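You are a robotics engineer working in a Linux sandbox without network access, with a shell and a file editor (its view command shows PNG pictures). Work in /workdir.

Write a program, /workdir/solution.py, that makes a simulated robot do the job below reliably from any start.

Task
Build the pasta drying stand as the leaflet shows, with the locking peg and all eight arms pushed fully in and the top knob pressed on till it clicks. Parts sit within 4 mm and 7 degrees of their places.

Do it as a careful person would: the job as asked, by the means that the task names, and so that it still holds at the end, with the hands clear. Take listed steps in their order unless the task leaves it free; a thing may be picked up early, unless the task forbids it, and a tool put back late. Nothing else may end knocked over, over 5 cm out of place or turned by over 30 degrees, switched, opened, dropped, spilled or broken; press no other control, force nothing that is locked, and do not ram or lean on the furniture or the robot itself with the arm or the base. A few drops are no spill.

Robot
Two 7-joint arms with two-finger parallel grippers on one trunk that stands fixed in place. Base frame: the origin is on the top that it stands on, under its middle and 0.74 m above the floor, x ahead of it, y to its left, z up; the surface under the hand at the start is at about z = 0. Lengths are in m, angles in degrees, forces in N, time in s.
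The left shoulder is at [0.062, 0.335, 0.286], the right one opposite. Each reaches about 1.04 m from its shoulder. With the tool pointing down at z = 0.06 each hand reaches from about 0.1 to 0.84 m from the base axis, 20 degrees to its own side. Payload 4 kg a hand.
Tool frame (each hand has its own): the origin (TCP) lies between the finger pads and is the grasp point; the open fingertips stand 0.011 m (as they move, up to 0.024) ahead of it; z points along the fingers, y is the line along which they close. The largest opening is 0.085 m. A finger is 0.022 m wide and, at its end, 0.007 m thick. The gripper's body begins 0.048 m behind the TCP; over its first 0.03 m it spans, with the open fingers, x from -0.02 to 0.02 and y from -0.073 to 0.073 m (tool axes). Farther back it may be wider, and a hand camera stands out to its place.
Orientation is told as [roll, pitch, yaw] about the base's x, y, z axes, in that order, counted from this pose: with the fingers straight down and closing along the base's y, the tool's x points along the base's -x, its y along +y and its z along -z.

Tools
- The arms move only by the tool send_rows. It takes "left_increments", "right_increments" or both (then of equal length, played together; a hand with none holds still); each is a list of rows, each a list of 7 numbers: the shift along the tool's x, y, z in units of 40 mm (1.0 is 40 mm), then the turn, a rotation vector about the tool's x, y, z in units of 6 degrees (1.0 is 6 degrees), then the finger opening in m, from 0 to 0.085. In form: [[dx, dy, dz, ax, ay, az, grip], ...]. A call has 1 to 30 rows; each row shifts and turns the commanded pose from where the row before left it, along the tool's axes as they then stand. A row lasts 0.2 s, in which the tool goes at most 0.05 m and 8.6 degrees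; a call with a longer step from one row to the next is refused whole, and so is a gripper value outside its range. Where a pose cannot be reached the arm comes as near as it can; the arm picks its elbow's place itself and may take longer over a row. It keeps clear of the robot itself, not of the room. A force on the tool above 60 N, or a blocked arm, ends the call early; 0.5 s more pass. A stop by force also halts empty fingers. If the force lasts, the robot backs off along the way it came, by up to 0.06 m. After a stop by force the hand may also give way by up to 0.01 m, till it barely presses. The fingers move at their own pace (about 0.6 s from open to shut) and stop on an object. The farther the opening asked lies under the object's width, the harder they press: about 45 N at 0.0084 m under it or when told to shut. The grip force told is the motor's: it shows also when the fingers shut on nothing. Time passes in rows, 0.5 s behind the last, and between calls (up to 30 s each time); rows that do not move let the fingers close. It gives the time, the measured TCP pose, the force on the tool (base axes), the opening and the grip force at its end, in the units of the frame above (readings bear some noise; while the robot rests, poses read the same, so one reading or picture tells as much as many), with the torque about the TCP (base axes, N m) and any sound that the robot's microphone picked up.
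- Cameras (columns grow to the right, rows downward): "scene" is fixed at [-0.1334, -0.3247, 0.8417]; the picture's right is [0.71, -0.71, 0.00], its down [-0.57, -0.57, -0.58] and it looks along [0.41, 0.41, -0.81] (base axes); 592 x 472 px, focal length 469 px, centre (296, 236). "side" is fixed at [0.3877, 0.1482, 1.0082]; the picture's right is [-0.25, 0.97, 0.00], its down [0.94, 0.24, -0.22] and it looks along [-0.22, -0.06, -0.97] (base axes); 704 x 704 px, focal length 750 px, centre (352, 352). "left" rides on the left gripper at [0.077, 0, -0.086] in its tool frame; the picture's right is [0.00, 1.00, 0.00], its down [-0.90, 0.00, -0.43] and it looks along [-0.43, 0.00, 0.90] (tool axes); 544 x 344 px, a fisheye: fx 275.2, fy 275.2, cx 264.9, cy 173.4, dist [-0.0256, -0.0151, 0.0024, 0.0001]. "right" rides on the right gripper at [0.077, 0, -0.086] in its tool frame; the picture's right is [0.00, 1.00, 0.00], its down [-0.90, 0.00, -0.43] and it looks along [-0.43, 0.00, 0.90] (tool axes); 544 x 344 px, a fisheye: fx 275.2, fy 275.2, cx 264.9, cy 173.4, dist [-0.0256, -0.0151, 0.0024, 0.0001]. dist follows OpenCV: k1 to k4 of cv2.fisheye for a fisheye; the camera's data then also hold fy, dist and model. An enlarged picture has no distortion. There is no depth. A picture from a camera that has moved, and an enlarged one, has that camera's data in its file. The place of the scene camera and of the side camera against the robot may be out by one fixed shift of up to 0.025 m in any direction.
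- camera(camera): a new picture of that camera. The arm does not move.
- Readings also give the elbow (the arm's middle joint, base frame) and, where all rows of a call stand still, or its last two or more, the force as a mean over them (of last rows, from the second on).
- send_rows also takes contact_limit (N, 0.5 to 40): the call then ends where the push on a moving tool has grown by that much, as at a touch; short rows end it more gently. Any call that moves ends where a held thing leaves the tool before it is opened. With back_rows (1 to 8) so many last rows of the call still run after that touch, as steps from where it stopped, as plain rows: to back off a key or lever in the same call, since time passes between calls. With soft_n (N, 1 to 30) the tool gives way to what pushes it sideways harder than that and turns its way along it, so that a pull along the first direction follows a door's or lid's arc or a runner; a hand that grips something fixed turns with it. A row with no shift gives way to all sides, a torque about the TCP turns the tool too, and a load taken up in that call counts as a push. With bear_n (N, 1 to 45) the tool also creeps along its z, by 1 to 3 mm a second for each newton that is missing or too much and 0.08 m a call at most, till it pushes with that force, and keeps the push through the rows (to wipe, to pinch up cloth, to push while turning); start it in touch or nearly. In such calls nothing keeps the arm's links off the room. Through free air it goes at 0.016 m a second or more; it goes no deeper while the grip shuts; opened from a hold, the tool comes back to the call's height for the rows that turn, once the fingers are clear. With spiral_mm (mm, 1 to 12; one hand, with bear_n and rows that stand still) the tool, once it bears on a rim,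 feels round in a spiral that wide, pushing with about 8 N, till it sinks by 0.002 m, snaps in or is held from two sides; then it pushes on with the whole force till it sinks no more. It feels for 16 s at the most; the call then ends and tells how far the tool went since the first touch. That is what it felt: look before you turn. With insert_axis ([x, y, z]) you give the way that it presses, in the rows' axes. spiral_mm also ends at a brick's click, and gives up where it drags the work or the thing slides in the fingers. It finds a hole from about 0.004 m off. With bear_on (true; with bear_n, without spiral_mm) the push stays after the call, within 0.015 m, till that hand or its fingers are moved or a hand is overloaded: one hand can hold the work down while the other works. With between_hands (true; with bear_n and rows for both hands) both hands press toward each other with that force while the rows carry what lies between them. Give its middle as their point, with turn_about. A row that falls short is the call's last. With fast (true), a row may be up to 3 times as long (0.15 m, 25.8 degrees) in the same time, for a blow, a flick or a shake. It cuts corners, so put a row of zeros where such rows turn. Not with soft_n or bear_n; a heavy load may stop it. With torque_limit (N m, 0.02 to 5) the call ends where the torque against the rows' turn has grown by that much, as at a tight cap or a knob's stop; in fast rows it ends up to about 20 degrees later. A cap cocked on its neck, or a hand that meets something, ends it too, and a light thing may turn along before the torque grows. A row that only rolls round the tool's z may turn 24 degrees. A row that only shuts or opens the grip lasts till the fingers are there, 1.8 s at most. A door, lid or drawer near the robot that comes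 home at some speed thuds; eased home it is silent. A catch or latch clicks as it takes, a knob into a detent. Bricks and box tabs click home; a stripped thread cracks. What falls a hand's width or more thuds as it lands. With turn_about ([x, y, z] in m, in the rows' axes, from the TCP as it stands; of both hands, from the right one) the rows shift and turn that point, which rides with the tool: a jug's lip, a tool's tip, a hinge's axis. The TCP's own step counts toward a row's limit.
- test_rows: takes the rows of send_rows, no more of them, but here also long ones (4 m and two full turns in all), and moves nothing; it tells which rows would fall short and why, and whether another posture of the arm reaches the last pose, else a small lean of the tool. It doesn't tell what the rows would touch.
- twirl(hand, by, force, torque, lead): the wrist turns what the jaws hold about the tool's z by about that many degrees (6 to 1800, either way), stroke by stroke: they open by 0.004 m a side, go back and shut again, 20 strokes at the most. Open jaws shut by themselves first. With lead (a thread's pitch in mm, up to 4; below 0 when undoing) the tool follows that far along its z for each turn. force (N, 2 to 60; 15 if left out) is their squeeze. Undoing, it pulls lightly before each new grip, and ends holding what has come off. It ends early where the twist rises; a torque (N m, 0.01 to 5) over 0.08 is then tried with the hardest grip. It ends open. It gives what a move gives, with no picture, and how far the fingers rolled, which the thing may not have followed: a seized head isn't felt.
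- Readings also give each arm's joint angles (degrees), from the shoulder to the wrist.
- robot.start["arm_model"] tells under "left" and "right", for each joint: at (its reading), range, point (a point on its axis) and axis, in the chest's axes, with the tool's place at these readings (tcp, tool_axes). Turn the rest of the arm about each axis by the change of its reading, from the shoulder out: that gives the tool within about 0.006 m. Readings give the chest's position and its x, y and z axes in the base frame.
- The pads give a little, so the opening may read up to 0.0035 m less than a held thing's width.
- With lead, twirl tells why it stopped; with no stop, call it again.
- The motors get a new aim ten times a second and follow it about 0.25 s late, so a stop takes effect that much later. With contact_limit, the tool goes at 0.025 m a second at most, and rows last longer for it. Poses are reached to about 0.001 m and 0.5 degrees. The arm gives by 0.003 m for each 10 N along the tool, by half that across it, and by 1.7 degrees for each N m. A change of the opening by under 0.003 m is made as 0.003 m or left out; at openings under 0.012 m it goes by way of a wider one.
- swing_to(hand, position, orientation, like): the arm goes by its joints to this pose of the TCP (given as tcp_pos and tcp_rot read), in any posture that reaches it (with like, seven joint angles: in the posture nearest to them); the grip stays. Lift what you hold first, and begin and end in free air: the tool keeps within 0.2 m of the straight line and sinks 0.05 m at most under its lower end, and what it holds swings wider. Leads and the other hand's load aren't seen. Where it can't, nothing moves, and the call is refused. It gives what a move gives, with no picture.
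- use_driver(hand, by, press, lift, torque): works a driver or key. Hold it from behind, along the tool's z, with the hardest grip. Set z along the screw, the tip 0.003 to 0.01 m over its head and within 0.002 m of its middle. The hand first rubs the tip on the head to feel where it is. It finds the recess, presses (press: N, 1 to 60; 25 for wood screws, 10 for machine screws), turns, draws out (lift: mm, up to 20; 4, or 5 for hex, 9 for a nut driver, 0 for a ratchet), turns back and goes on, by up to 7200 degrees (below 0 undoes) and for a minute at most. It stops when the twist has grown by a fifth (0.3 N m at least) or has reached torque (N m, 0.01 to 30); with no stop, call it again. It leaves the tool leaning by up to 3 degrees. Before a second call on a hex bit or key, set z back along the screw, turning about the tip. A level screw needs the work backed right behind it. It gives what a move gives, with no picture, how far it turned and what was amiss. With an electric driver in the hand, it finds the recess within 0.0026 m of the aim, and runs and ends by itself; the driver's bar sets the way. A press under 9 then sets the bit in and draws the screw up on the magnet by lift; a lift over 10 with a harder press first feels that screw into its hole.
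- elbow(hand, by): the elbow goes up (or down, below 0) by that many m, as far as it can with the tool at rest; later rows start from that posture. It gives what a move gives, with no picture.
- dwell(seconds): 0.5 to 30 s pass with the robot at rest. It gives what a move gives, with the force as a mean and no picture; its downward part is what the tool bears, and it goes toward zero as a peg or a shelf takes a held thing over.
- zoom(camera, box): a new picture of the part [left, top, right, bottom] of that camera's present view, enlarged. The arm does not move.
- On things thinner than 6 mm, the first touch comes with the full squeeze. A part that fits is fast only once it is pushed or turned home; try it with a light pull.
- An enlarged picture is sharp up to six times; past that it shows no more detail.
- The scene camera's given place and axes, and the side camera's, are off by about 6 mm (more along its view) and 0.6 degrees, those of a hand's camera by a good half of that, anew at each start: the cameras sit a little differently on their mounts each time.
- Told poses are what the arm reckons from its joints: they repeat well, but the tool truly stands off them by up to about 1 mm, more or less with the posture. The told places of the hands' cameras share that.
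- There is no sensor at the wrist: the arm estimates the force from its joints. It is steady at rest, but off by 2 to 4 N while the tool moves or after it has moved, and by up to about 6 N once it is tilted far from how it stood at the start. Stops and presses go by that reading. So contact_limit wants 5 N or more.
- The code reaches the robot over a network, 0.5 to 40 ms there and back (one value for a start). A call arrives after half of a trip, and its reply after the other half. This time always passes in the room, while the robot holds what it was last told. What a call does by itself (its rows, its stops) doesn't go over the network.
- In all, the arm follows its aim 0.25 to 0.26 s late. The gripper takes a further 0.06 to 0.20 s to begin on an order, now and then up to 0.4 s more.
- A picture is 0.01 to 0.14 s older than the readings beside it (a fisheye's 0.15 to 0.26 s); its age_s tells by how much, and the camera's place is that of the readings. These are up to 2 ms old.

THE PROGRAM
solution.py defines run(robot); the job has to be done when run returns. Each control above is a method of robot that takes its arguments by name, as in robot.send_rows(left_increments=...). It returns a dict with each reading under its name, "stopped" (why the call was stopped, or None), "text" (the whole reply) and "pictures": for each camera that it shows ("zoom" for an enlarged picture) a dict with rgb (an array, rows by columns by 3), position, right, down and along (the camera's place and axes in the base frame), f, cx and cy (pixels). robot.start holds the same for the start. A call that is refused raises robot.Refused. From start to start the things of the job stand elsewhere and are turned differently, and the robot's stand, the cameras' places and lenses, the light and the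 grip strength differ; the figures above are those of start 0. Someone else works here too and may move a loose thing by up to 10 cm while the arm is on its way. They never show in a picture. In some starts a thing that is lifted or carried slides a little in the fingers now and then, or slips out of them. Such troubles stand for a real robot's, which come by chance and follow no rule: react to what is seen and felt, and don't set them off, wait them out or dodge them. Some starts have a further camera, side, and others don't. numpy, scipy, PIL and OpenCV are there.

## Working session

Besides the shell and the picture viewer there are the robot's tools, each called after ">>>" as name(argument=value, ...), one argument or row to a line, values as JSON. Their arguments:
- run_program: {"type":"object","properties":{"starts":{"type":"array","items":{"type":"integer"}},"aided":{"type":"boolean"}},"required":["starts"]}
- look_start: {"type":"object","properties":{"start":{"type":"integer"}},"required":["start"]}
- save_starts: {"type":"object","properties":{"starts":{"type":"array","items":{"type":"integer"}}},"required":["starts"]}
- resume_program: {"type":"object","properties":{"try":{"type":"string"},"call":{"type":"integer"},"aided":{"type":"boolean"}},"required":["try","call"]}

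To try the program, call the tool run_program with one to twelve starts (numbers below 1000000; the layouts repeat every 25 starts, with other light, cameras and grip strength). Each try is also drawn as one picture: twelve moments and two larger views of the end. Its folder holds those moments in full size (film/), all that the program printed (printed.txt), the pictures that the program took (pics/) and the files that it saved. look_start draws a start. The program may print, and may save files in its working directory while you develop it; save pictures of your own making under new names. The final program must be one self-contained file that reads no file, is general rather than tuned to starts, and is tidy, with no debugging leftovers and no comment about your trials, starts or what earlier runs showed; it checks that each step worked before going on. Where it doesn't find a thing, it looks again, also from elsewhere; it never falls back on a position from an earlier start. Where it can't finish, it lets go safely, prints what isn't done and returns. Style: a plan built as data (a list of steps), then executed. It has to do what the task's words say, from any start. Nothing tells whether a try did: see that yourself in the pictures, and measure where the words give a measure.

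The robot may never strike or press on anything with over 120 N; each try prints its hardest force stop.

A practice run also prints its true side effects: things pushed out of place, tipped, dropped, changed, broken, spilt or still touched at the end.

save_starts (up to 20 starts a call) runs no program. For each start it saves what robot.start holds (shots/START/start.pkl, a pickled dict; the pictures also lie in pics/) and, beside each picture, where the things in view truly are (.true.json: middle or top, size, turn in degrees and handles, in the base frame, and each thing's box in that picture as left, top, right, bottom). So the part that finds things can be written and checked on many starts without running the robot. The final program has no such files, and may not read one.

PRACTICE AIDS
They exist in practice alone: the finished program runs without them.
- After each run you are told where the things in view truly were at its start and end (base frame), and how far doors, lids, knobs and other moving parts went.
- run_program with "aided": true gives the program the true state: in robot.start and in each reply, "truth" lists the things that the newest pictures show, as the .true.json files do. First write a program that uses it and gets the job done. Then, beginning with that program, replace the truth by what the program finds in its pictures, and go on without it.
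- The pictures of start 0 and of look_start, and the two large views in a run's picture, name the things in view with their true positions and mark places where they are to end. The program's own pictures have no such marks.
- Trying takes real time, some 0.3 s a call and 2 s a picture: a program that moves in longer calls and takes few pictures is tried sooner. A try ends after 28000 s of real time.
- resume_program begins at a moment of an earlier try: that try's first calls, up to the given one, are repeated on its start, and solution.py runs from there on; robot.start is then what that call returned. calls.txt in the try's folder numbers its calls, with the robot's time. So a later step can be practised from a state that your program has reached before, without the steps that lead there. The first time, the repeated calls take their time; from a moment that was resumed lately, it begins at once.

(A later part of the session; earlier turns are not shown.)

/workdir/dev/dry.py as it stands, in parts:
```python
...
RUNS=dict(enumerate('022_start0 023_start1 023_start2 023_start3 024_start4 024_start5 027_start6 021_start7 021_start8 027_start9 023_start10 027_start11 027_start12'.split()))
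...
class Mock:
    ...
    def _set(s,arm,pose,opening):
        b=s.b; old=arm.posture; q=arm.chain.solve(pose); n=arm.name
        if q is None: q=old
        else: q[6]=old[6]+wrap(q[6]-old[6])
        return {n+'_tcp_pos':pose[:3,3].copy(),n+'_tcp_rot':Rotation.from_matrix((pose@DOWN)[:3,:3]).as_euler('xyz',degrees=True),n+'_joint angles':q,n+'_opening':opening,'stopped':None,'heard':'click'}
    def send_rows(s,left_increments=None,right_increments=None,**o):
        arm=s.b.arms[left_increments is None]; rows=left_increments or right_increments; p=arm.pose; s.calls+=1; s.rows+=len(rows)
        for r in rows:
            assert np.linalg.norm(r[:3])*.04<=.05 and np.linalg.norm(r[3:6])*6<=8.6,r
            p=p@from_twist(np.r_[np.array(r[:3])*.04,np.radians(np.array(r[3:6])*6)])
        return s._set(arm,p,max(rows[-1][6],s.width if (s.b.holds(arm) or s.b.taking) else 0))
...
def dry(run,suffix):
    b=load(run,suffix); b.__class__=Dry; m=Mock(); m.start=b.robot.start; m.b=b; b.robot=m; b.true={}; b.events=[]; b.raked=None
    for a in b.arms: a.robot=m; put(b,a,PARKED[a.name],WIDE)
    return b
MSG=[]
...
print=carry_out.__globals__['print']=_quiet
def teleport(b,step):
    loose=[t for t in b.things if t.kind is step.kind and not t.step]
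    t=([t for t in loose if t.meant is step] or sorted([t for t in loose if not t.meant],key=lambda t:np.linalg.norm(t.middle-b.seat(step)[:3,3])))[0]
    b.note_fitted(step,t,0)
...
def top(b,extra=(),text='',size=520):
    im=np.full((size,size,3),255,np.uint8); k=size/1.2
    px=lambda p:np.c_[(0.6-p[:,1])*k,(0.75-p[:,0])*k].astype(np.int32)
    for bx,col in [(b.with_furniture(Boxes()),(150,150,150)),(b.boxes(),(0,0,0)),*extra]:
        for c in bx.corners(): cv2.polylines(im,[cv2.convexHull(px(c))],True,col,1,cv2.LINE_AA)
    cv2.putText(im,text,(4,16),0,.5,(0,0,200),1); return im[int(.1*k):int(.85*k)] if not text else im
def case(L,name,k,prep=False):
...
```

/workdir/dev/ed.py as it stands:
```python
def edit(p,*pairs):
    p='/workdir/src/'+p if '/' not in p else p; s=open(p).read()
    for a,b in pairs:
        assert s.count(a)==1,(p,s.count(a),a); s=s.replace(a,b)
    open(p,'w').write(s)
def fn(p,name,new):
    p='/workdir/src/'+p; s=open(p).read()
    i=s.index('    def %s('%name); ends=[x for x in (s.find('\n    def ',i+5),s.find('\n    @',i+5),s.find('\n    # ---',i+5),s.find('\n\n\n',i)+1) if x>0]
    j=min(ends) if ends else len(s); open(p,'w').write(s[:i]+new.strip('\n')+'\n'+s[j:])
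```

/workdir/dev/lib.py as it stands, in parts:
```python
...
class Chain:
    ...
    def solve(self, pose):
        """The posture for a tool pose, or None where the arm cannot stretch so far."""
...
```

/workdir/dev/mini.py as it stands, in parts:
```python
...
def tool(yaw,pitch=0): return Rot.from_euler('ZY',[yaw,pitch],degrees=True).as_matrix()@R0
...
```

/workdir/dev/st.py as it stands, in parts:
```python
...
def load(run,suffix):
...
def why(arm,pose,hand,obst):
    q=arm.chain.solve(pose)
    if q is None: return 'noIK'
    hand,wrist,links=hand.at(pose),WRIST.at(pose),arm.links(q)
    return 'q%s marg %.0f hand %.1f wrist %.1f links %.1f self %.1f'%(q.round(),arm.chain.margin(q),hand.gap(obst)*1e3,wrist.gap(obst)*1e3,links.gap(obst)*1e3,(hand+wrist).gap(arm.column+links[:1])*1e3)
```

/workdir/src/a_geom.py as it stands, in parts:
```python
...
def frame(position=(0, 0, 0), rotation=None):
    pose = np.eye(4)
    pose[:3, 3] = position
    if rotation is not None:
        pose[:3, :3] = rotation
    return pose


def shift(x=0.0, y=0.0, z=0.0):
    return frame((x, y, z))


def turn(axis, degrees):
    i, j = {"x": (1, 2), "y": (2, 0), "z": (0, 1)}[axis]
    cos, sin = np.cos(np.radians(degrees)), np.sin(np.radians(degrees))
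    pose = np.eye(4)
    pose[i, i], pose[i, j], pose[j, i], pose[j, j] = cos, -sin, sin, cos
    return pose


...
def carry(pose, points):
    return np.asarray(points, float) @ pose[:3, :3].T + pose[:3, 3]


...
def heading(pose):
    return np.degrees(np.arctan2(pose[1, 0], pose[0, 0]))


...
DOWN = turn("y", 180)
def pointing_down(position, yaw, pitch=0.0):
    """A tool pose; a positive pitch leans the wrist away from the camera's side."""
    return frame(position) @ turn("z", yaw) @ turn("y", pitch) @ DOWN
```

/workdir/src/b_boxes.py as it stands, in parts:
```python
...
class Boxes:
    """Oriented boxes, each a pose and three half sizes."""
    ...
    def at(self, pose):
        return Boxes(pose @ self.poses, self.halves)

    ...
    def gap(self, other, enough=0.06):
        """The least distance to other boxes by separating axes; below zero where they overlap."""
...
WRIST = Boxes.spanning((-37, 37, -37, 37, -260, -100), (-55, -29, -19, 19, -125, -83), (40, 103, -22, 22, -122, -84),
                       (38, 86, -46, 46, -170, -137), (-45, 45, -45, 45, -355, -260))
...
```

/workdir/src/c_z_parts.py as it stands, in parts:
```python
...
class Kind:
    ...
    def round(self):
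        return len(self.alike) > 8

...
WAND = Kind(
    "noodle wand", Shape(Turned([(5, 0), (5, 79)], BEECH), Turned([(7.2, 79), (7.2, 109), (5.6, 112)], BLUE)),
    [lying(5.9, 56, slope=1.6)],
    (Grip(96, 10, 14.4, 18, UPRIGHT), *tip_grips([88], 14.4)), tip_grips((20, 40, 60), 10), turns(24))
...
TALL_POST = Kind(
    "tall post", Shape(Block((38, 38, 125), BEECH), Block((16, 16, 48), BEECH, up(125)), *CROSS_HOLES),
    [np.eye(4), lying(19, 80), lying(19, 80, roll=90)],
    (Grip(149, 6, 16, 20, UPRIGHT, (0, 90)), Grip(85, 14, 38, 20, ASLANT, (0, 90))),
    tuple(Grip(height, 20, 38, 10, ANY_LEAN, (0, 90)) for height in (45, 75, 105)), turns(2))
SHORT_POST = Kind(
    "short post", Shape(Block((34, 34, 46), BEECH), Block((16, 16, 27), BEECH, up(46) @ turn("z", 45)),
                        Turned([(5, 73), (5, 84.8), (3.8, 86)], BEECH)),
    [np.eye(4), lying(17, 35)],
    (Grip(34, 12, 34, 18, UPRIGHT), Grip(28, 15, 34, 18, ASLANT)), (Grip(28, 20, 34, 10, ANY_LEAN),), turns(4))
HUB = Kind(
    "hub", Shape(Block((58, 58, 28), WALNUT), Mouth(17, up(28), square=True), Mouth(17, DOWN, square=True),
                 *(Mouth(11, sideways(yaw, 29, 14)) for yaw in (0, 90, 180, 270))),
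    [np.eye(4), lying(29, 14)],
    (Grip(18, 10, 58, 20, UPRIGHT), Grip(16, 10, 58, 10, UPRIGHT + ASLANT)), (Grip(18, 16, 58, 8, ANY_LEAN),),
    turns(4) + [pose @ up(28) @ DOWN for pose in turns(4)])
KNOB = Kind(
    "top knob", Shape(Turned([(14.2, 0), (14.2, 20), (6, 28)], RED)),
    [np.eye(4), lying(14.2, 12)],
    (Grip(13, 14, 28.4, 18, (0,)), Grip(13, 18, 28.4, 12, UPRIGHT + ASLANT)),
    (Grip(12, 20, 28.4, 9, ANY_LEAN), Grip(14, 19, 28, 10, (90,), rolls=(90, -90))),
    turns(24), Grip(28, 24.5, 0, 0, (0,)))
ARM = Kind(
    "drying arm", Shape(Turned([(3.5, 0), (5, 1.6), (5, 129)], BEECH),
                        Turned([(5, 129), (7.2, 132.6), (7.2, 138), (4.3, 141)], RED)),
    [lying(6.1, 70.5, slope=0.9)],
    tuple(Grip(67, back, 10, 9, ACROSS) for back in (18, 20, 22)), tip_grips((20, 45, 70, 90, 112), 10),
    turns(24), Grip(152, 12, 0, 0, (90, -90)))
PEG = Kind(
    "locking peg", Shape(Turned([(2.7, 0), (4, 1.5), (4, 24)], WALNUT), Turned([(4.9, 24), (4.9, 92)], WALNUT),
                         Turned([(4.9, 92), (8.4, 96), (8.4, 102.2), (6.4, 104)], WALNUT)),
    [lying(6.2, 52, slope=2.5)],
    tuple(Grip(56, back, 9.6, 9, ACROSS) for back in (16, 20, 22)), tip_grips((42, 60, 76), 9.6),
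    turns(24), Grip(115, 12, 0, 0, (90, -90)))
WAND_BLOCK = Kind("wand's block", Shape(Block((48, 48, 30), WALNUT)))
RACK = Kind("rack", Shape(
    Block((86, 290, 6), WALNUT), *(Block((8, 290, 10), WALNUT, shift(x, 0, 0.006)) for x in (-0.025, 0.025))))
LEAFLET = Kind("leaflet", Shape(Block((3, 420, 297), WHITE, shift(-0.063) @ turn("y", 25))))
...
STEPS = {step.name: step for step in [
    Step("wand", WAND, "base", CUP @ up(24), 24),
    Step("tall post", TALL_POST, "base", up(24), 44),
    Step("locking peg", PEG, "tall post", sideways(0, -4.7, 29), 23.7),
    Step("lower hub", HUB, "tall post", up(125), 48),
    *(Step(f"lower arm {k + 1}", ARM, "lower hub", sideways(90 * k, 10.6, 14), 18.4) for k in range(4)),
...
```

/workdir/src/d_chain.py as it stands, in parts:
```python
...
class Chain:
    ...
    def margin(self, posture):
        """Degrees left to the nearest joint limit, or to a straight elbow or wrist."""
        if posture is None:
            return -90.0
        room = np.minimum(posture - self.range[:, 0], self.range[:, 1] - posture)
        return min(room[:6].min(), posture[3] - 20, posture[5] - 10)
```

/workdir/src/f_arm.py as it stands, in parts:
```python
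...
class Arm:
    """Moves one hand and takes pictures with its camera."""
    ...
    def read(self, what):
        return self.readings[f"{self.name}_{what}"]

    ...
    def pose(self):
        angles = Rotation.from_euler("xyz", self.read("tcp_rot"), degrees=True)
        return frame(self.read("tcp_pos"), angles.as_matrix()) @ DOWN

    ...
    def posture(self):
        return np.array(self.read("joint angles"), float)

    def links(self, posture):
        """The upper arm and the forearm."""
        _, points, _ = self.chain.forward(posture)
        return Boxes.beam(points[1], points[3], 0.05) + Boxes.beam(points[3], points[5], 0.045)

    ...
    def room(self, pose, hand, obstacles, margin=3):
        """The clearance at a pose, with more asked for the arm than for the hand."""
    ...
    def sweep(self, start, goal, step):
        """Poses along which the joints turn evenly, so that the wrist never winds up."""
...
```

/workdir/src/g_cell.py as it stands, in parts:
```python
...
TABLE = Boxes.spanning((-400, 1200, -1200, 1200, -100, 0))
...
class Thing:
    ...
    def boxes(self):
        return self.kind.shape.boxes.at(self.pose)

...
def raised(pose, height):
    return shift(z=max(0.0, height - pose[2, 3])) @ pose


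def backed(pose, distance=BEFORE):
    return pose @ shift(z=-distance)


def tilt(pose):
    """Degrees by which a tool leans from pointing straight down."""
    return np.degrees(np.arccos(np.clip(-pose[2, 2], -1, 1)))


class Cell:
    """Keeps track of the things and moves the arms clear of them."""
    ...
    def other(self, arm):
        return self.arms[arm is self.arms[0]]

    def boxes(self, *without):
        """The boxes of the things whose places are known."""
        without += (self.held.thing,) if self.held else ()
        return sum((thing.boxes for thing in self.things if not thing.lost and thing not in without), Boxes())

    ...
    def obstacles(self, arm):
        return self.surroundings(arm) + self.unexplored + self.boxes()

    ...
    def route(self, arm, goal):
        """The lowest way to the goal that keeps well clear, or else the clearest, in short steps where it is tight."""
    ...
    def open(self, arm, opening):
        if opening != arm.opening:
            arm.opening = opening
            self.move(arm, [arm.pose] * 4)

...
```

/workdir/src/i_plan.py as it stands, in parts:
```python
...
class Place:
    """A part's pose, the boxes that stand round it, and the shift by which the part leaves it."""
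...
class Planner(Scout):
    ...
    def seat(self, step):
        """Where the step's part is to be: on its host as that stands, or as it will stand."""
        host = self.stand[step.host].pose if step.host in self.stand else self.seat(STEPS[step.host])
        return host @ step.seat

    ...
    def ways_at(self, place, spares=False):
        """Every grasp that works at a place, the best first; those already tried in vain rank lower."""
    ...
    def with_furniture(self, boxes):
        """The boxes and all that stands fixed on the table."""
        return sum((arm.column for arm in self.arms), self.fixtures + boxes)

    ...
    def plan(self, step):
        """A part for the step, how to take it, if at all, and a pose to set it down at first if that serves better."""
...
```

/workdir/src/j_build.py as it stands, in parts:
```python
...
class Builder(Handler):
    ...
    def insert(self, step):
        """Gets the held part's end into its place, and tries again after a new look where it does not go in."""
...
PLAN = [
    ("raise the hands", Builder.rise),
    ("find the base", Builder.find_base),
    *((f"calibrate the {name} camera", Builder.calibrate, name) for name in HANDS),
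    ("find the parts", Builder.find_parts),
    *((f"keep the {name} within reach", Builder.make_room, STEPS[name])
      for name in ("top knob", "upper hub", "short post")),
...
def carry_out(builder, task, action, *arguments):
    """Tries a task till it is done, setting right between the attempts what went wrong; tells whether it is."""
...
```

```bash
cd /workdir && cat > /tmp/t3.py <<'EOF'
import sys; sys.path.insert(0,'/workdir/dev')
exec(open('/workdir/dev/dry.py').read())
b,t,step=case(28,'upper hub',11)
thing,ch,so=b.plan(step); arm=ch.grasp.arm; P=lambda *a:print(*a,real=1)
P(arm.name,ch.cost,ch.tool[:3,3],heading(ch.tool),tilt(ch.tool),so)
for w in b.ways_at(Place(HUB,t.pose,b.boxes(t)),True)[:12]: P('  ',w.grasp.arm.name,round(w.cost,2),round(heading(w.tool)),round(tilt(w.tool)))
arm.opening=ch.grasp.grip.opening; b.readings[arm.name+'_opening']=arm.opening
hand=b.hand(arm); ob=b.obstacles(arm); g=backed(ch.tool)
for z in np.arange(0,0.45,0.03):
    p=shift(z=z)@g
    P('%.2f'%p[2,3],'%.1f'%(arm.room(p,hand,ob)*1e3),why(arm,p,hand,ob))
for h in (.26,.3,.34,.38,.42,.46):
    a,c=raised(arm.pose,h),raised(g,h); s=arm.sweep(a,c,.035)
    if s: P(h,[round(arm.room(p,hand,ob,2)*1e3) for p in s]); P(why(arm,s[-3],hand,ob))
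EOF
python3 /tmp/t3.py
```

```text
left 6.6596176294311995 [0.02 0.13 0.03] 154.7961619905081 45.00000000000001 None
   left 4.87 155 45
   left 5.26 -25 45
   left 5.36 155 45
   left 5.36 155 45
   left 5.73 -25 45
   left 5.73 -25 45
   left 5.9 -25 60
   left 6.7 -25 60
   left 6.92 -25 45
   left 7.2 155 45
0.07 29.2 q[161.  42.   0. 136.  43.  46.   2.] marg 9 hand 29.2 wrist 54.1 links 60.0 self 60.0
0.10 35.8 q[161.  36.   0. 136.  39.  51.   7.] marg 9 hand 35.8 wrist 60.0 links 60.0 self 60.0
0.13 45.6 q[161.  30.   0. 135.  36.  56.  12.] marg 10 hand 45.6 wrist 60.0 links 60.0 self 60.0
0.16 48.0 q[161.  24.   0. 134.  34.  62.  17.] marg 11 hand 50.1 wrist 60.0 links 60.0 self 60.0
0.19 48.0 q[161.  19.   0. 132.  32.  68.  21.] marg 13 hand 50.1 wrist 60.0 links 60.0 self 60.0
0.22 43.6 q[161.  15.   0. 130.  31.  74.  25.] marg 14 hand 50.1 wrist 60.0 links 60.0 self 55.6
0.25 38.8 q[161.  11.   0. 127.  30.  80.  28.] marg 14 hand 50.1 wrist 60.0 links 60.0 self 50.8
0.28 36.8 q[161.   7.   0. 124.  30.  85.  32.] marg 14 hand 50.1 wrist 60.0 links 60.0 self 48.8
0.31 36.7 q[161.   4.   0. 120.  29.  91.  35.] marg 14 hand 50.1 wrist 60.0 links 60.0 self 48.7
0.34 38.0 q[161.   2.   0. 117.  30.  96.  38.] marg 14 hand 50.1 wrist 60.0 links 60.0 self 50.0
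0.37 40.4 q[161.  -0.   0. 112.  30. 102.  41.] marg 14 hand 50.1 wrist 60.0 links 60.0 self 52.4
0.40 42.7 q[161.  -2.   0. 108.  31. 107.  44.] marg 10 hand 50.1 wrist 60.0 links 60.0 self 54.7
0.43 45.5 q[161.  -3.   0. 103.  32. 111.  47.] marg 6 hand 50.1 wrist 60.0 links 60.0 self 57.5
0.46 -1000.0 q[161.  -3.   0.  98.  33. 116.  50.] marg 1 hand 50.1 wrist 60.0 links 60.0 self 60.0
0.49 -1000.0 q[161.  -3.   0.  93.  35. 121.  54.] marg -4 hand 50.1 wrist 60.0 links 60.0 self 60.0
0.52 -1000.0 q[161.  -3.   0.  88.  37. 125.  58.] marg -8 hand 50.1 wrist 60.0 links 60.0 self 60.0
0.26 [48, 48, 48, 48, 48, 48, 48, 48, 48, 48, 48, 48, 48, 48, 48, 48, 48, 48, 48, 48, 48, 48, 48, 48, 25, -2, -34, -59, -68, -65, -56, -43, -28, -8, 8, 23, 28, 34, 37, 38, 38]
q[151.   8.   0. 125.  28.  82.  26.] marg 20 hand 37.2 wrist 60.0 links 60.0 self 50.0
0.3 [48, 48, 48, 48, 48, 48, 48, 48, 48, 48, 48, 48, 48, 48, 48, 48, 48, 48, 48, 48, 48, 48, 48, 48, 25, -3, -34, -54, -64, -60, -52, -40, -24, -5, 12, 25, 29, 34, 36, 36, 37]
q[151.   4.   0. 120.  28.  89.  30.] marg 24 hand 37.4 wrist 60.0 links 60.0 self 47.7
0.34 [48, 48, 48, 48, 48, 48, 48, 48, 48, 48, 48, 48, 48, 48, 48, 48, 48, 48, 48, 48, 48, 48, 48, 48, 40, 15, -15, -45, -53, -61, -55, -46, -34, -18, 1, 18, 26, 30, 34, 37, 37, 38]
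q[151.   1.   0. 116.  28.  96.  34.] marg 21 hand 37.6 wrist 60.0 links 60.0 self 48.6
0.38 [48, 48, 48, 48, 48, 48, 48, 48, 48, 48, 48, 48, 48, 48, 48, 48, 48, 48, 48, 48, 48, 48, 48, 48, 40, 14, -16, -44, -52, -60, -54, -44, -32, -17, 2, 19, 25, 29, 34, 37, 40, 41]
q[151.  -1.   0. 110.  29. 103.  38.] marg 14 hand 37.4 wrist 60.0 links 60.0 self 51.3
0.42 [48, 48, 48, 48, 48, 48, 48, 48, 48, 48, 48, 48, 48, 48, 48, 48, 48, 48, 48, 48, 48, 48, 48, 48, 48, 30, 3, -26, -46, -55, -58, -51, -42, -29, -14, 5, 20, 25, 29, 33, 37, 43, 45]
q[152.  -2.   0. 104.  30. 109.  42.] marg 8 hand 37.3 wrist 60.0 links 60.0 self 54.7
0.46 [48, 48, 48, 48, 48, 48, 48, 48, 48, 48, 48, 48, 48, 48, 48, 48, 48, 48, 48, 48, 48, 48, 48, 48, 48, 44, 20, -8, -36, -48, -58, -56, -49, -39, -26, -11, 7, 20, 25, -1000, -1000, -1000, -1000, -1000]
q[152.  -3.   0.  97.  32. 116.  46.] marg 1 hand 37.2 wrist 60.0 links 60.0 self 57.8
```

```bash
cd /workdir && cat > /tmp/t4.py <<'EOF'
import sys; sys.path.insert(0,'/workdir/dev')
from st import *
for f in sorted(glob.glob('runs/0[23]*/replies.pkl')):
    fh=open(f,'rb'); st=pickle.load(fh); az={'left':[],'right':[]}; xs=[]
    if 'arm_model' not in st: continue
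    while True:
        try: name,kw,r=pickle.load(fh)
        except Exception: break
        if isinstance(r,str) or name!='send_rows': continue
        h='left' if 'left_increments' in kw else 'right'
        p=frame(r[h+'_tcp_pos'],Rotation.from_euler('xyz',r[h+'_tcp_rot'],degrees=True).as_matrix())@DOWN
        w=carry(p,(0,0,-.31)); xs.append(w[0]); w=w-[.062,.335 if h=='left' else -.335,0]; az[h].append(np.degrees(np.arctan2(w[1],w[0])))
    if len(xs)>100: print(f.split('/')[1],{h:(round(min(a)),round(max(a))) for h,a in az.items() if a},'wrist x min %.2f'%min(xs))
EOF
python3 /tmp/t4.py
```

```text
020_start7 {'left': (-72, 45), 'right': (-35, 81)} wrist x min 0.14
020_start8 {'left': (-76, 45), 'right': (-29, 77)} wrist x min 0.16
021_start7 {'left': (-76, 45), 'right': (-35, 80)} wrist x min 0.16
021_start8 {'left': (-79, 45), 'right': (-29, 80)} wrist x min 0.13
022_start0 {'left': (-76, 99), 'right': (-28, 79)} wrist x min 0.01
022_start10 {'left': (-74, 45), 'right': (-28, 81)} wrist x min 0.14
022_start2 {'left': (-93, 44), 'right': (-31, 81)} wrist x min 0.05
023_start1 {'left': (-72, 45), 'right': (-28, 82)} wrist x min 0.12
023_start10 {'left': (-75, 45), 'right': (-29, 81)} wrist x min 0.14
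023_start2 {'left': (-92, 45), 'right': (-31, 81)} wrist x min 0.06
023_start3 {'left': (-80, 45), 'right': (-28, 85)} wrist x min 0.10
024_start4 {'left': (-85, 45), 'right': (-34, 88)} wrist x min 0.08
024_start5 {'left': (-77, 91), 'right': (-28, 82)} wrist x min 0.06
025_start6 {'left': (-72, 45), 'right': (-28, 94)} wrist x min 0.05
025_start9 {'left': (-81, 58), 'right': (-28, 77)} wrist x min 0.12
026_start6 {'left': (-83, 45), 'right': (-28, 81)} wrist x min 0.11
026_start9 {'left': (-81, 45), 'right': (-29, 154)} wrist x min -0.08
027_start11 {'left': (-76, 45), 'right': (-28, 83)} wrist x min 0.11
027_start12 {'left': (-79, 46), 'right': (-28, 80)} wrist x min 0.13
027_start6 {'left': (-83, 89), 'right': (-28, 81)} wrist x min 0.07
027_start9 {'left': (-82, 45), 'right': (-29, 78)} wrist x min 0.11
030_start9 {'left': (-72, 45), 'right': (-28, 72)} wrist x min 0.18
031_start11 {'left': (-157, 101), 'right': (-28, 81)} wrist x min -0.25
031_start12 {'left': (-78, 45), 'right': (-28, 86)} wrist x min 0.10
033_start28 {'left': (-81, 45), 'right': (-28, 85)} wrist x min 0.10
033_start29 {'left': (-84, 45), 'right': (-34, 87)} wrist x min 0.08
```

```bash
cd /workdir/dev && cat > /tmp/e6.py <<'EOF'
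from ed import edit, fn
edit('d_chain.py',
('''        """Degrees left to the nearest joint limit, or to a straight elbow or wrist."""''','''        """Degrees left to the nearest joint limit, to a straight elbow or wrist, or to reaching behind the robot."""'''),
('''posture[3] - 20, posture[5] - 10)''','''posture[3] - 20, posture[5] - 10, 122 - abs(posture[0]))'''))
EOF
PYTHONPATH=. python3 /tmp/e6.py; cd ..; sed -i 's/^part,of=map(int,sys.argv\[1\].split(.\/.)); trials/ATTEMPTS=carry_out.__globals__["ATTEMPTS"]=2\n&/' dev/mc.py; export OMP_NUM_THREADS=1 OPENBLAS_NUM_THREADS=1
(timeout 570 python3 dev/mc.py 0/1 7,10,11,12,13,14,15,16,17 "upper hub" 2 > /tmp/x1.txt 2>&1) &
timeout 570 python3 dev/mc.py 0/1 7,11,12,14,15,16,17,18 "upper hub" 28; wait; cat /tmp/x1.txt
```

```text
L 28 prep [] [] 8s
OK   28 upper hub 7 [ 93. 102.] rake take:r   53s
OK   28 upper hub 11 [ 28. 123.] rake rake rake take:r   121s
OK   28 upper hub 12 [92. 74.] rake rake take:r   63s
OK   28 upper hub 14 [153. 221.] rake take:r   27s
OK   28 upper hub 15 [114. 133.] rake take:r   42s
OK   28 upper hub 16 [101. 131.] rake take:r   39s
OK   28 upper hub 17 [131. 184.] take:r   3s
OK   28 upper hub 18 [ 89. 206.] rake take:r   27s
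L 2 prep [] [] 8s
OK   2 upper hub 7 [ 26. 131.] rake take:r   39s
OK   2 upper hub 10 [ 97. 205.] rake take:r   30s
OK   2 upper hub 11 [116. 179.] take:r   4s
OK   2 upper hub 12 [ 34. 160.] take:r   4s
OK   2 upper hub 13 [127. 203.] take:l   8s
OK   2 upper hub 14 [ 53. 103.] take:r   4s
OK   2 upper hub 15 [ 79. 172.] take:r   4s
OK   2 upper hub 16 [ 51. 210.] rake rake rake take:r   138s
OK   2 upper hub 17 [ 73. 194.] rake take:r   27s
```

```bash
cd /workdir && cat >> dev/dry.py <<'EOF'
def jittered(L,k):
    b=dry(RUNS[L],'keep_top_knob_within_reach')
    if not k: return b
    g=np.random.default_rng([L,k,77]); T=b.things
    groups=[([T[0]],.025,20),([t for t in T if t.kind in(RACK,PEG,ARM)],.025,12),([t for t in T if t.kind in(WAND_BLOCK,WAND)],.035,45)]+[([t],.035,45) for t in T if t.kind in(TALL_POST,KNOB,SHORT_POST,HUB)]
    for grp,d,a in groups:
        others=b.with_furniture(b.boxes(*grp)); mine=sum((t.boxes for t in grp),Boxes()); need=min(.03,mine.gap(others)-.001)
        for _ in range(100):
            c=grp[0].pose[:3,3]*(1,1,0); m=frame(c+(*g.uniform(-d,d,2),0))@turn('z',g.uniform(-a,a))@frame(-c)
            if grp[0] is T[0]:
                lf=next(t for t in T if t.kind is LEAFLET); ring=sum((s.kind.shape.boxes.at(m@b.seat(s)) for s in STEPS.values()),Boxes())
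                if ring.gap(lf.boxes)<.02: continue
            if mine.at(m).gap(others)>need:
                for t in grp: t.pose=m@t.pose
                break
    return b
EOF
cat > dev/full.py <<'EOF'
# full.py PART/OF JITTERS [layouts]: the whole job, dry
import sys; sys.path.insert(0,'/workdir/dev')
exec(open('/workdir/dev/dry.py').read())
carry_out.__globals__["ATTEMPTS"]=3
part,of=map(int,sys.argv[1].split('/')); layouts=[int(x) for x in sys.argv[3].split(',')] if len(sys.argv)>3 else list(range(13))
for k,L in list(itertools.product(map(int,sys.argv[2].split(',')),layouts))[part::of]:
    b=jittered(L,k); t0=time.process_time(); out=[]; MSG.clear(); ok=True
    for task in PLAN:
        if ok and task[0].startswith(('calib','keep','fit','take')):
            if task[0].startswith('calib'): continue
            b.events.clear(); ok=carry_out(b,*task)
            if not ok or 'down' in b.events or 'rake' in b.events: out.append(task[0].replace(' the','').replace(' within reach','')+' '+' '.join(b.events))
    if not ok: cv2.imwrite('/tmp/F%d_%d.png'%(L,k),top(b,[],'L%d %d'%(L,k),800))
    print('OK  ' if ok else 'FAIL',L,k,out,sorted(set(MSG)) or '','calls',b.robot.calls,'rows',b.robot.rows,'%.0fs'%(time.process_time()-t0),real=1)
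EOF
export OMP_NUM_THREADS=1 OPENBLAS_NUM_THREADS=1
python3 dev/full.py 0/2 1,2,3,4 > /tmp/f1.txt 2>&1 & python3 dev/full.py 1/2 1,2,3,4 > /tmp/f2.txt 2>&1; wait; cat /tmp/f1.txt /tmp/f2.txt
```

```text
Still running in the background as job /tmp/bash_jobs.1000/da15f484f235 (pid 10547).
```

```bash
sleep 420; cat /tmp/f1.txt /tmp/f2.txt | cut -c1-250
```

```text
OK   1 1 ['keep top knob take:r down']  calls 276 rows 2410 68s
OK   3 1 ['fit locking peg take:r down take:l']  calls 277 rows 2412 70s
OK   5 1 []  calls 265 rows 2383 50s
OK   7 1 [] ['fit the top knob: the right arm has no clear way'] calls 262 rows 2293 57s
OK   9 1 []  calls 268 rows 2287 51s
OK   11 1 [] ['fit the top knob: the right arm has no clear way'] calls 266 rows 2268 54s
```

```bash
ps aux | grep full.py | head; cat /tmp/f2.txt; cat /tmp/f1.txt | wc -l; pkill -INT -f dev/full.py; sleep 2; tail -30 /tmp/f1.txt | cut -c1-200; tail -30 /tmp/f2.txt | cut -c1-200
```

```text
agent    10888  0.0  0.0   4320  2636 ?        S    23:04   0:00 grep full.py
OK   1 1 ['keep top knob take:r down']  calls 276 rows 2410 68s
OK   3 1 ['fit locking peg take:r down take:l']  calls 277 rows 2412 70s
OK   5 1 []  calls 265 rows 2383 50s
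OK   7 1 [] ['fit the top knob: the right arm has no clear way'] calls 262 rows 2293 57s
OK   9 1 []  calls 268 rows 2287 51s
OK   11 1 [] ['fit the top knob: the right arm has no clear way'] calls 266 rows 2268 54s
0
    out = self.look_over(step, None if step.name in self.stand else self.mount(step))
                                                                    ~~~~~~~~~~^^^^^^
  File "/workdir/src/j_build.py", line 320, in mount
    self.insert(step)
    ~~~~~~~~~~~^^^^^^
  File "/workdir/src/j_build.py", line 235, in insert
    self.bring(step)
    ~~~~~~~~~~^^^^^^
  File "/workdir/src/j_build.py", line 202, in bring
    return self.travel(arm, backed(self.aim(step, step.depth * MM + HOVER), 0.025))
           ~~~~~~~~~~~^^^^^^^^^^^^^^^^^^^^^^^^^^^^^^^^^^^^^^^^^^^^^^^^^^^^^^^^^^^^^
  File "/workdir/src/g_cell.py", line 164, in travel
    self.go(arm, goal)
    ~~~~~~~^^^^^^^^^^^
  File "/workdir/src/g_cell.py", line 171, in go
    self.move(arm, self.route(arm, goal) + [goal])
                   ~~~~~~~~~~^^^^^^^^^^^
  File "/workdir/src/g_cell.py", line 139, in route
    path = clearest(crossings())
  File "/workdir/src/g_cell.py", line 120, in clearest
    room = arm.room(pose, hand, obstacles, margin)
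  File "/workdir/src/f_arm.py", line 77, in room
    return min(hand.gap(obstacles), (wrist + links).gap(obstacles) - 0.006,
                                    ~~~~~~~~~~~~~~~~~~~^^^^^^^^^^^
  File "/workdir/src/b_boxes.py", line 43, in gap
    rough = np.abs(np.einsum("nmi,mij->nmj", offsets, other.poses[:, :3, :3])) - other.halves
                   ~~~~~~~~~^^^^^^^^^^^^^^^^^^^^^^^^^^^^^^^^^^^^^^^^^^^^^^^^^
    return c_einsum(*operands, **kwargs)
KeyboardInterrupt
```

```bash
cd /workdir && pkill -f dev/full.py; cat > /tmp/t5.py <<'EOF'
import sys; sys.path.insert(0,'/workdir/dev')
exec(open('/workdir/dev/dry.py').read())
import builtins; G=carry_out.__globals__; P=lambda *a:builtins.print(*a,flush=True); G['print']=P
b=jittered(int(sys.argv[1]),int(sys.argv[2])); route=Cell.route
def r(s,arm,goal):
    t=time.process_time()
    try: return route(s,arm,goal)
    except Trouble as e: P('   route fail',e,arm.pose[:3,3],goal[:3,3],round(heading(goal)),round(tilt(goal))); raise
    finally:
        if time.process_time()-t>1.5: P('   slow route %.1f'%(time.process_time()-t),arm.name,arm.pose[:3,3],goal[:3,3])
Cell.route=r
cv2.imwrite('/tmp/a.png',top(b,[],'x',800))
for task in PLAN:
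    if task[0].startswith(('keep','fit','take')):
        t=time.process_time(); b.events.clear(); ok=carry_out(b,*task); P(task[0],ok,b.events,'%.0fs'%(time.process_time()-t))
EOF
export OMP_NUM_THREADS=1 OPENBLAS_NUM_THREADS=1; timeout 200 python3 /tmp/t5.py 0 1 2>&1 | head -60
```

```text
keep the top knob within reach True [] 4s
keep the upper hub within reach True [] 2s
keep the short post within reach True ['take:r', 'down'] 4s
fit the wand True ['take:l'] 3s
fit the tall post True ['take:l'] 1s
fit the locking peg True ['take:l'] 4s
   slow route 2.2 left [0.24 0.32 0.36] [0.24 0.32 0.36]
   slow route 3.3 left [0.24 0.32 0.36] [0.3  0.34 0.13]
   slow route 17.3 left [0.3  0.34 0.13] [0.2  0.44 0.13]
   slow route 19.6 left [0.2  0.44 0.13] [0.25 0.52 0.36]
   slow route 1.9 right [0.2  0.34 0.06] [0.25 0.17 0.28]
fit the lower hub True ['rake', 'take:r'] 61s
fit the lower arm 1 True ['take:r'] 3s
fit the lower arm 2 True ['take:r'] 3s
   slow route 21.5 left [0.25 0.52 0.36] [ 0.2  -0.09  0.1 ]
   slow route 52.3 left [ 0.2  -0.09  0.07] [0.28 0.23 0.25]
```

```bash
cd /workdir && cat > /tmp/t6.py <<'EOF'
import sys; sys.path.insert(0,'/workdir/dev')
exec(open('/workdir/dev/dry.py').read())
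P=lambda *a:print(*a,real=1)
b=jittered(0,1); arm=b.arms[0]; hand=b.hand(arm); ob=b.obstacles(arm)
for p in (arm.pose,pointing_down((.3,.1,.36),0),pointing_down((.2,-.09,.1),0)):
    t=time.process_time(); [arm.room(p,hand,ob) for _ in range(100)]; P(why(arm,p,hand,ob),time.process_time()-t)
q=arm.chain.solve(arm.pose); L=arm.links(q)
for t in b.things: P(t.kind.name,round(L.gap(t.boxes)*1e3))
P(L.gap(b.parking[b.arms[1]]),L.gap(b.fixtures),L.gap(TABLE))
EOF
python3 /tmp/t6.py; top -bn1 | head -12
```

```text
q[-45.  -6.   0. 102.  -0.  84. -45.] marg 33 hand 60.0 wrist 60.0 links 60.0 self 60.0 0.14889567700000006
q[ 44.   3.   0.  94.  -0.  83. 136.] marg 34 hand 60.0 wrist 60.0 links 60.0 self 60.0 0.12652655899999998
q[ 71.  33.   0. 104.  -0.  43. 109.] marg 33 hand 60.0 wrist 60.0 links 60.0 self 60.0 0.137281883
marble base 60
leaflet 60
rack 60
locking peg 60
drying arm 60
drying arm 60
drying arm 60
drying arm 60
drying arm 60
drying arm 60
drying arm 60
drying arm 60
wand's block 60
noodle wand 60
tall post 60
top knob 60
short post 60
hub 60
hub 60
0.06 0.06 0.06
top - 23:08:07 up 1 day,  2:26,  0 users,  load average: 0.80, 1.42, 1.68
Tasks: 80 total, 1 running, 79 sleep, 0 d-sleep, 0 stopped, 0 zombie
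%Cpu(s):  0.0 us,  2.4 sy,  0.0 ni, 97.6 id,  0.0 wa,  0.0 hi,  0.0 si,  0.0 st 
MiB Mem :   3984.7 total,   3558.0 free,    387.9 used,    282.4 buff/cache     
MiB Swap:      0.0 total,      0.0 free,      0.0 used.   3596.8 avail Mem 

  PID USER      PR  NI    VIRT    RES    SHR S  %CPU  %MEM     TIME+ COMMAND
    1 root      10 -10   65960  13888   9888 S   0.0   0.3   4:32.66 process_a+
    2 root      20   0       0      0      0 S   0.0   0.0   0:00.01 kthreadd
    3 root      20   0       0      0      0 S   0.0   0.0   0:00.00 pool_work+
    4 root       0 -20       0      0      0 I   0.0   0.0   0:00.00 kworker/R+
    5 root       0 -20       0      0      0 I   0.0   0.0   0:00.00 kworker/R+
```

View /tmp/a.png

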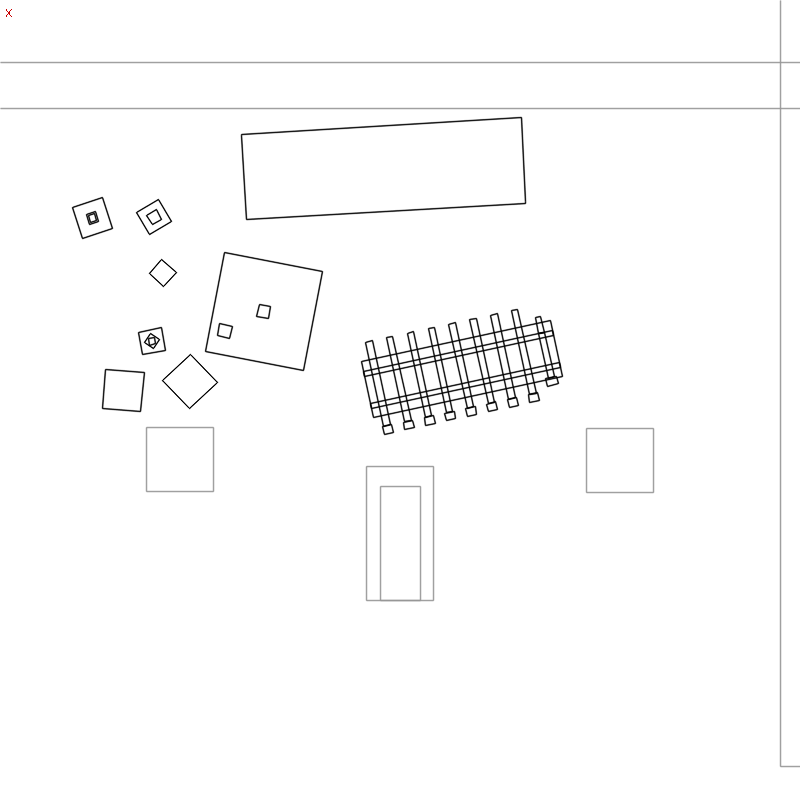

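```bash
cd /workdir && cat > /tmp/t7.py <<'EOF'
import sys; sys.path.insert(0,'/workdir/dev')
exec(open('/workdir/dev/dry.py').read())
import builtins,cProfile,pstats; G=carry_out.__globals__; P=lambda *a:builtins.print(*a,flush=True); G['print']=P
b=jittered(0,1); route=Cell.route; N=[0]; room=Arm.room; R=[]
def rm(s,*a): x=room(s,*a); R.append(x); return x
Arm.room=rm
def r(s,arm,goal):
    t=time.process_time(); R.clear(); p=route(s,arm,goal)
    if time.process_time()-t>1.5:
        P('slow',len(R),len(p),arm.posture,arm.chain.solve(goal),np.round(np.array(R[:60])*1e3)); N[0]+=1
        if N[0]>2: sys.exit()
    return p
Cell.route=r
for task in PLAN:
    if task[0].startswith(('keep','fit','take')): carry_out(b,*task)
EOF
timeout 300 python3 /tmp/t7.py
```

```text
slow 1114 552 [    3.68   -14.6      0.     109.11    -0.33    90.49 -3783.69] [ -3.47 -20.53   0.   112.64  -4.49  85.67  63.7 ] [48. 48. 44. 48. 48. 44. 44. 48. 48. 48. 48. 48. 48. 48. 48. 48. 48. 48. 48. 48. 48. 48. 48. 48. 48. 48. 48. 48. 48. 48. 48. 48. 48. 48. 48. 48. 48. 48. 48. 48. 48. 48. 48. 48. 48. 48. 48.
 48. 48. 48. 48. 48. 48. 48. 48. 48. 48. 48. 48. 48.]
slow 1796 893 [   -3.47   -20.53     0.     112.64    -4.49    85.67 -6416.3 ] [  -1.42   25.79    0.    117.25    0.66   61.96 -179.05] [44. 44. 25. 44. 44. 25. 25. 44. 44. 42. 41. 42. 43. 48. 48. 46. 44. 47. 48. 48. 48. 48. 48. 48. 48. 48. 48. 48. 48. 48. 48. 48. 48. 48. 48. 46. 45. 46. 48. 48. 48. 47. 48. 48. 48. 48. 48.
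 48. 48. 48. 48. 48. 48. 48. 48. 48. 48. 48. 48. 48.]
slow 9293 1558 [    -1.42     25.79      0.      117.25      0.66     61.96 -10619.05] [-69.13  14.76   0.   137.91 -21.57  48.82 156.46] [36. 25. 19. 25. 25. 19. 19. 25. 25. 20. 20. 23. 24. 23. 22. 22. 21. 20. 20. 20. 20. 20. 20. 20. 20. 20. 21. 22. 24. 26. 28. 30. 32. 32. 26. 21. 23. 25. 25. 25. 23. 22. 21. 20. 20. 20. 20.
 20. 20. 20. 20. 21. 21. 23. 24. 26. 28. 30. 32. 31.]
```

```bash
cd /workdir && python3 - <<'EOF'
s=open('/workdir/dev/dry.py').read()
s=s.replace("        for r in rows:\n","        for k,r in enumerate(rows):\n            if k%8==7: s.b.readings.update(s._set(arm,p,arm.read('opening')))\n")
open('/workdir/dev/dry.py','w').write(s)
EOF
export OMP_NUM_THREADS=1 OPENBLAS_NUM_THREADS=1
python3 dev/full.py 0/2 1,2,3,4 > /tmp/f1.txt 2>&1 &
python3 dev/full.py 1/2 1,2,3,4 > /tmp/f2.txt 2>&1 &
sleep 560; cat /tmp/f1.txt /tmp/f2.txt | cut -c1-250
```

```text
OK   0 1 ['keep short post take:r down', 'fit lower hub rake take:r']  calls 290 rows 2620 52s
OK   2 1 []  calls 258 rows 2211 41s
OK   4 1 ['keep upper hub take:r down', 'fit locking peg take:r down take:l']  calls 279 rows 2382 52s
OK   6 1 []  calls 257 rows 2167 36s
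OK   8 1 ['fit locking peg take:r down take:l']  calls 283 rows 2549 46s
OK   10 1 []  calls 260 rows 2223 35s
OK   12 1 ['fit locking peg take:r down take:l']  calls 279 rows 2464 41s
OK   1 2 [] ['fit the top knob: the right arm has no clear way'] calls 260 rows 2176 35s
OK   3 2 ['fit locking peg take:r down take:l']  calls 275 rows 2387 40s
OK   5 2 []  calls 263 rows 2291 30s
OK   7 2 ['fit locking peg take:r down take:l']  calls 277 rows 2455 45s
OK   9 2 []  calls 262 rows 2225 38s
FAIL 11 2 ['fit top knob take:r take:r take:r'] ['fit the top knob: the right arm has no clear way'] calls 243 rows 2136 50s
OK   1 1 ['keep top knob take:r down']  calls 276 rows 2410 54s
OK   3 1 ['fit locking peg take:r down take:l']  calls 277 rows 2412 54s
OK   5 1 []  calls 263 rows 2325 36s
OK   7 1 [] ['fit the top knob: the right arm has no clear way'] calls 262 rows 2260 39s
OK   9 1 []  calls 268 rows 2281 34s
OK   11 1 [] ['fit the top knob: the right arm has no clear way'] calls 266 rows 2266 39s
OK   0 2 ['keep short post take:r down']  calls 271 rows 2325 38s
OK   2 2 ['fit locking peg take:r down take:l']  calls 276 rows 2498 43s
OK   4 2 ['fit locking peg take:r down take:l']  calls 276 rows 2437 40s
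OK   6 2 []  calls 260 rows 2186 32s
OK   8 2 []  calls 263 rows 2270 32s
OK   10 2 ['fit locking peg take:r down take:l']  calls 277 rows 2458 46s
OK   12 2 []  calls 259 rows 2193 39s
```

```bash
cd /workdir && cat > /tmp/t3.py <<'EOF'
import sys; sys.path.insert(0,'/workdir/dev')
exec(open('/workdir/dev/dry.py').read())
P=lambda *a:print(*a,real=1); ims=[]
for L,k in ((11,2),(7,1),(1,2)):
    b=jittered(L,k); step=STEPS['top knob']
    for s in itertools.takewhile(lambda s:s is not step,STEPS.values()): teleport(b,s)
    thing,ch,so=b.plan(step); arm=ch.grasp.arm; t=thing
    P(arm.name,ch.cost,ch.tool[:3,3],heading(ch.tool),tilt(ch.tool),so)
    arm.opening=ch.grasp.grip.opening; b.readings[arm.name+'_opening']=arm.opening
    hand=b.hand(arm); ob=b.obstacles(arm); g=backed(ch.tool)
    ims.append(top(b,[((hand+WRIST).at(g)+arm.links(arm.chain.solve(g)),(0,0,255)),(b.parking[b.other(arm)],(255,0,0))],'x',600))
    for z in np.arange(0,0.35,0.04):
        p=shift(z=z)@g
        P('%.2f'%p[2,3],'%.1f'%(arm.room(p,hand,ob)*1e3),why(arm,p,hand,ob))
    P('along',[round(arm.room(backed(g,d),hand,ob)*1e3) for d in np.arange(0,.3,.02)])
cv2.imwrite('/tmp/a.png',np.hstack(ims))
EOF
python3 /tmp/t3.py
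```

```text
right 4.123464723424259 [0.25 0.22 0.03] 92.89415566741064 14.99999999999997 None
0.09 2.3 q[74. 62.  0. 46.  5. 86. 18.] marg 26 hand 3.5 wrist 8.3 links 60.0 self 60.0
0.13 -3.8 q[74. 60.  0. 43.  5. 91. 18.] marg 23 hand 15.9 wrist 2.2 links 60.0 self 60.0
0.17 11.3 q[74. 58.  0. 39.  5. 97. 19.] marg 19 hand 23.5 wrist 17.3 links 60.0 self 60.0
0.21 14.0 q[ 74.  57.   0.  33.   5. 103.  19.] marg 13 hand 14.0 wrist 55.5 links 60.0 self 60.0
0.25 11.1 q[ 74.  58.   0.  25.   5. 111.  20.] marg 5 hand 11.1 wrist 60.0 links 54.9 self 60.0
0.29 -1000.0 noIK
0.33 -1000.0 noIK
0.37 -1000.0 noIK
0.41 -1000.0 noIK
along [2, 2, 2, 5, 14, -1000, -1000, -1000, -1000, -1000, -1000, -1000, -1000, -1000, -1000]
right 1.8149337325873742 [0.3  0.33 0.03] -161.69676991356647 14.99999999999997 None
0.09 17.1 q[ 77.  58.   0.  55.  15.  60. 115.] marg 35 hand 39.2 wrist 23.1 links 45.7 self 60.0
0.13 7.9 q[ 77.  56.   0.  52.  14.  65. 117.] marg 32 hand 7.9 wrist 20.3 links 47.2 self 60.0
0.17 -1.8 q[ 77.  54.   0.  49.  14.  70. 118.] marg 29 hand -1.8 wrist 21.4 links 49.6 self 60.0
0.21 10.3 q[ 77.  53.   0.  44.  13.  76. 119.] marg 24 hand 10.3 wrist 25.1 links 51.9 self 60.0
0.25 20.6 q[ 77.  52.   0.  37.  13.  83. 121.] marg 17 hand 20.6 wrist 28.8 links 54.2 self 60.0
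0.29 26.5 q[ 77.  53.   0.  28.  13.  91. 123.] marg 8 hand 40.8 wrist 32.5 links 39.8 self 60.0
0.33 -1000.0 noIK
0.37 -1000.0 noIK
0.41 -1000.0 noIK
along [17, 14, 6, -10, -10, -9, -3, -5, -7, -10, -12, -14, -17, -19, -22]
right 3.4062658740688736 [0.29 0.25 0.03] -161.58913021564777 30.000000000000018 None
0.08 4.7 q[84. 46.  0. 90. 46. 40. 80.] marg 30 hand 4.7 wrist 15.0 links 27.9 self 60.0
0.12 -11.0 q[84. 43.  0. 89. 41. 43. 85.] marg 33 hand 13.6 wrist -5.0 links 27.9 self 60.0
0.16 1.9 q[84. 39.  0. 87. 38. 48. 90.] marg 38 hand 11.0 wrist 7.9 links 27.9 self 60.0
0.20 -3.2 q[84. 36.  0. 84. 35. 52. 95.] marg 38 hand -3.2 wrist 35.0 links 27.9 self 60.0
0.24 -13.8 q[84. 34.  0. 80. 33. 57. 99.] marg 38 hand -13.8 wrist 33.2 links 27.9 self 60.0
0.28 11.6 q[ 84.  32.   0.  76.  31.  63. 103.] marg 38 hand 11.6 wrist 31.3 links 28.0 self 60.0
0.32 22.8 q[ 84.  30.   0.  71.  29.  68. 106.] marg 38 hand 51.6 wrist 29.5 links 28.8 self 60.0
0.36 21.7 q[ 84.  30.   0.  65.  28.  74. 110.] marg 38 hand 60.0 wrist 27.7 links 31.1 self 60.0
0.40 20.5 q[ 84.  29.   0.  58.  27.  81. 113.] marg 36 hand 60.0 wrist 26.5 links 31.1 self 60.0
along [5, 1, 1, 3, 1, -5, -9, -16, -23, -30, -37, -45, -52, -60, -67]
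```

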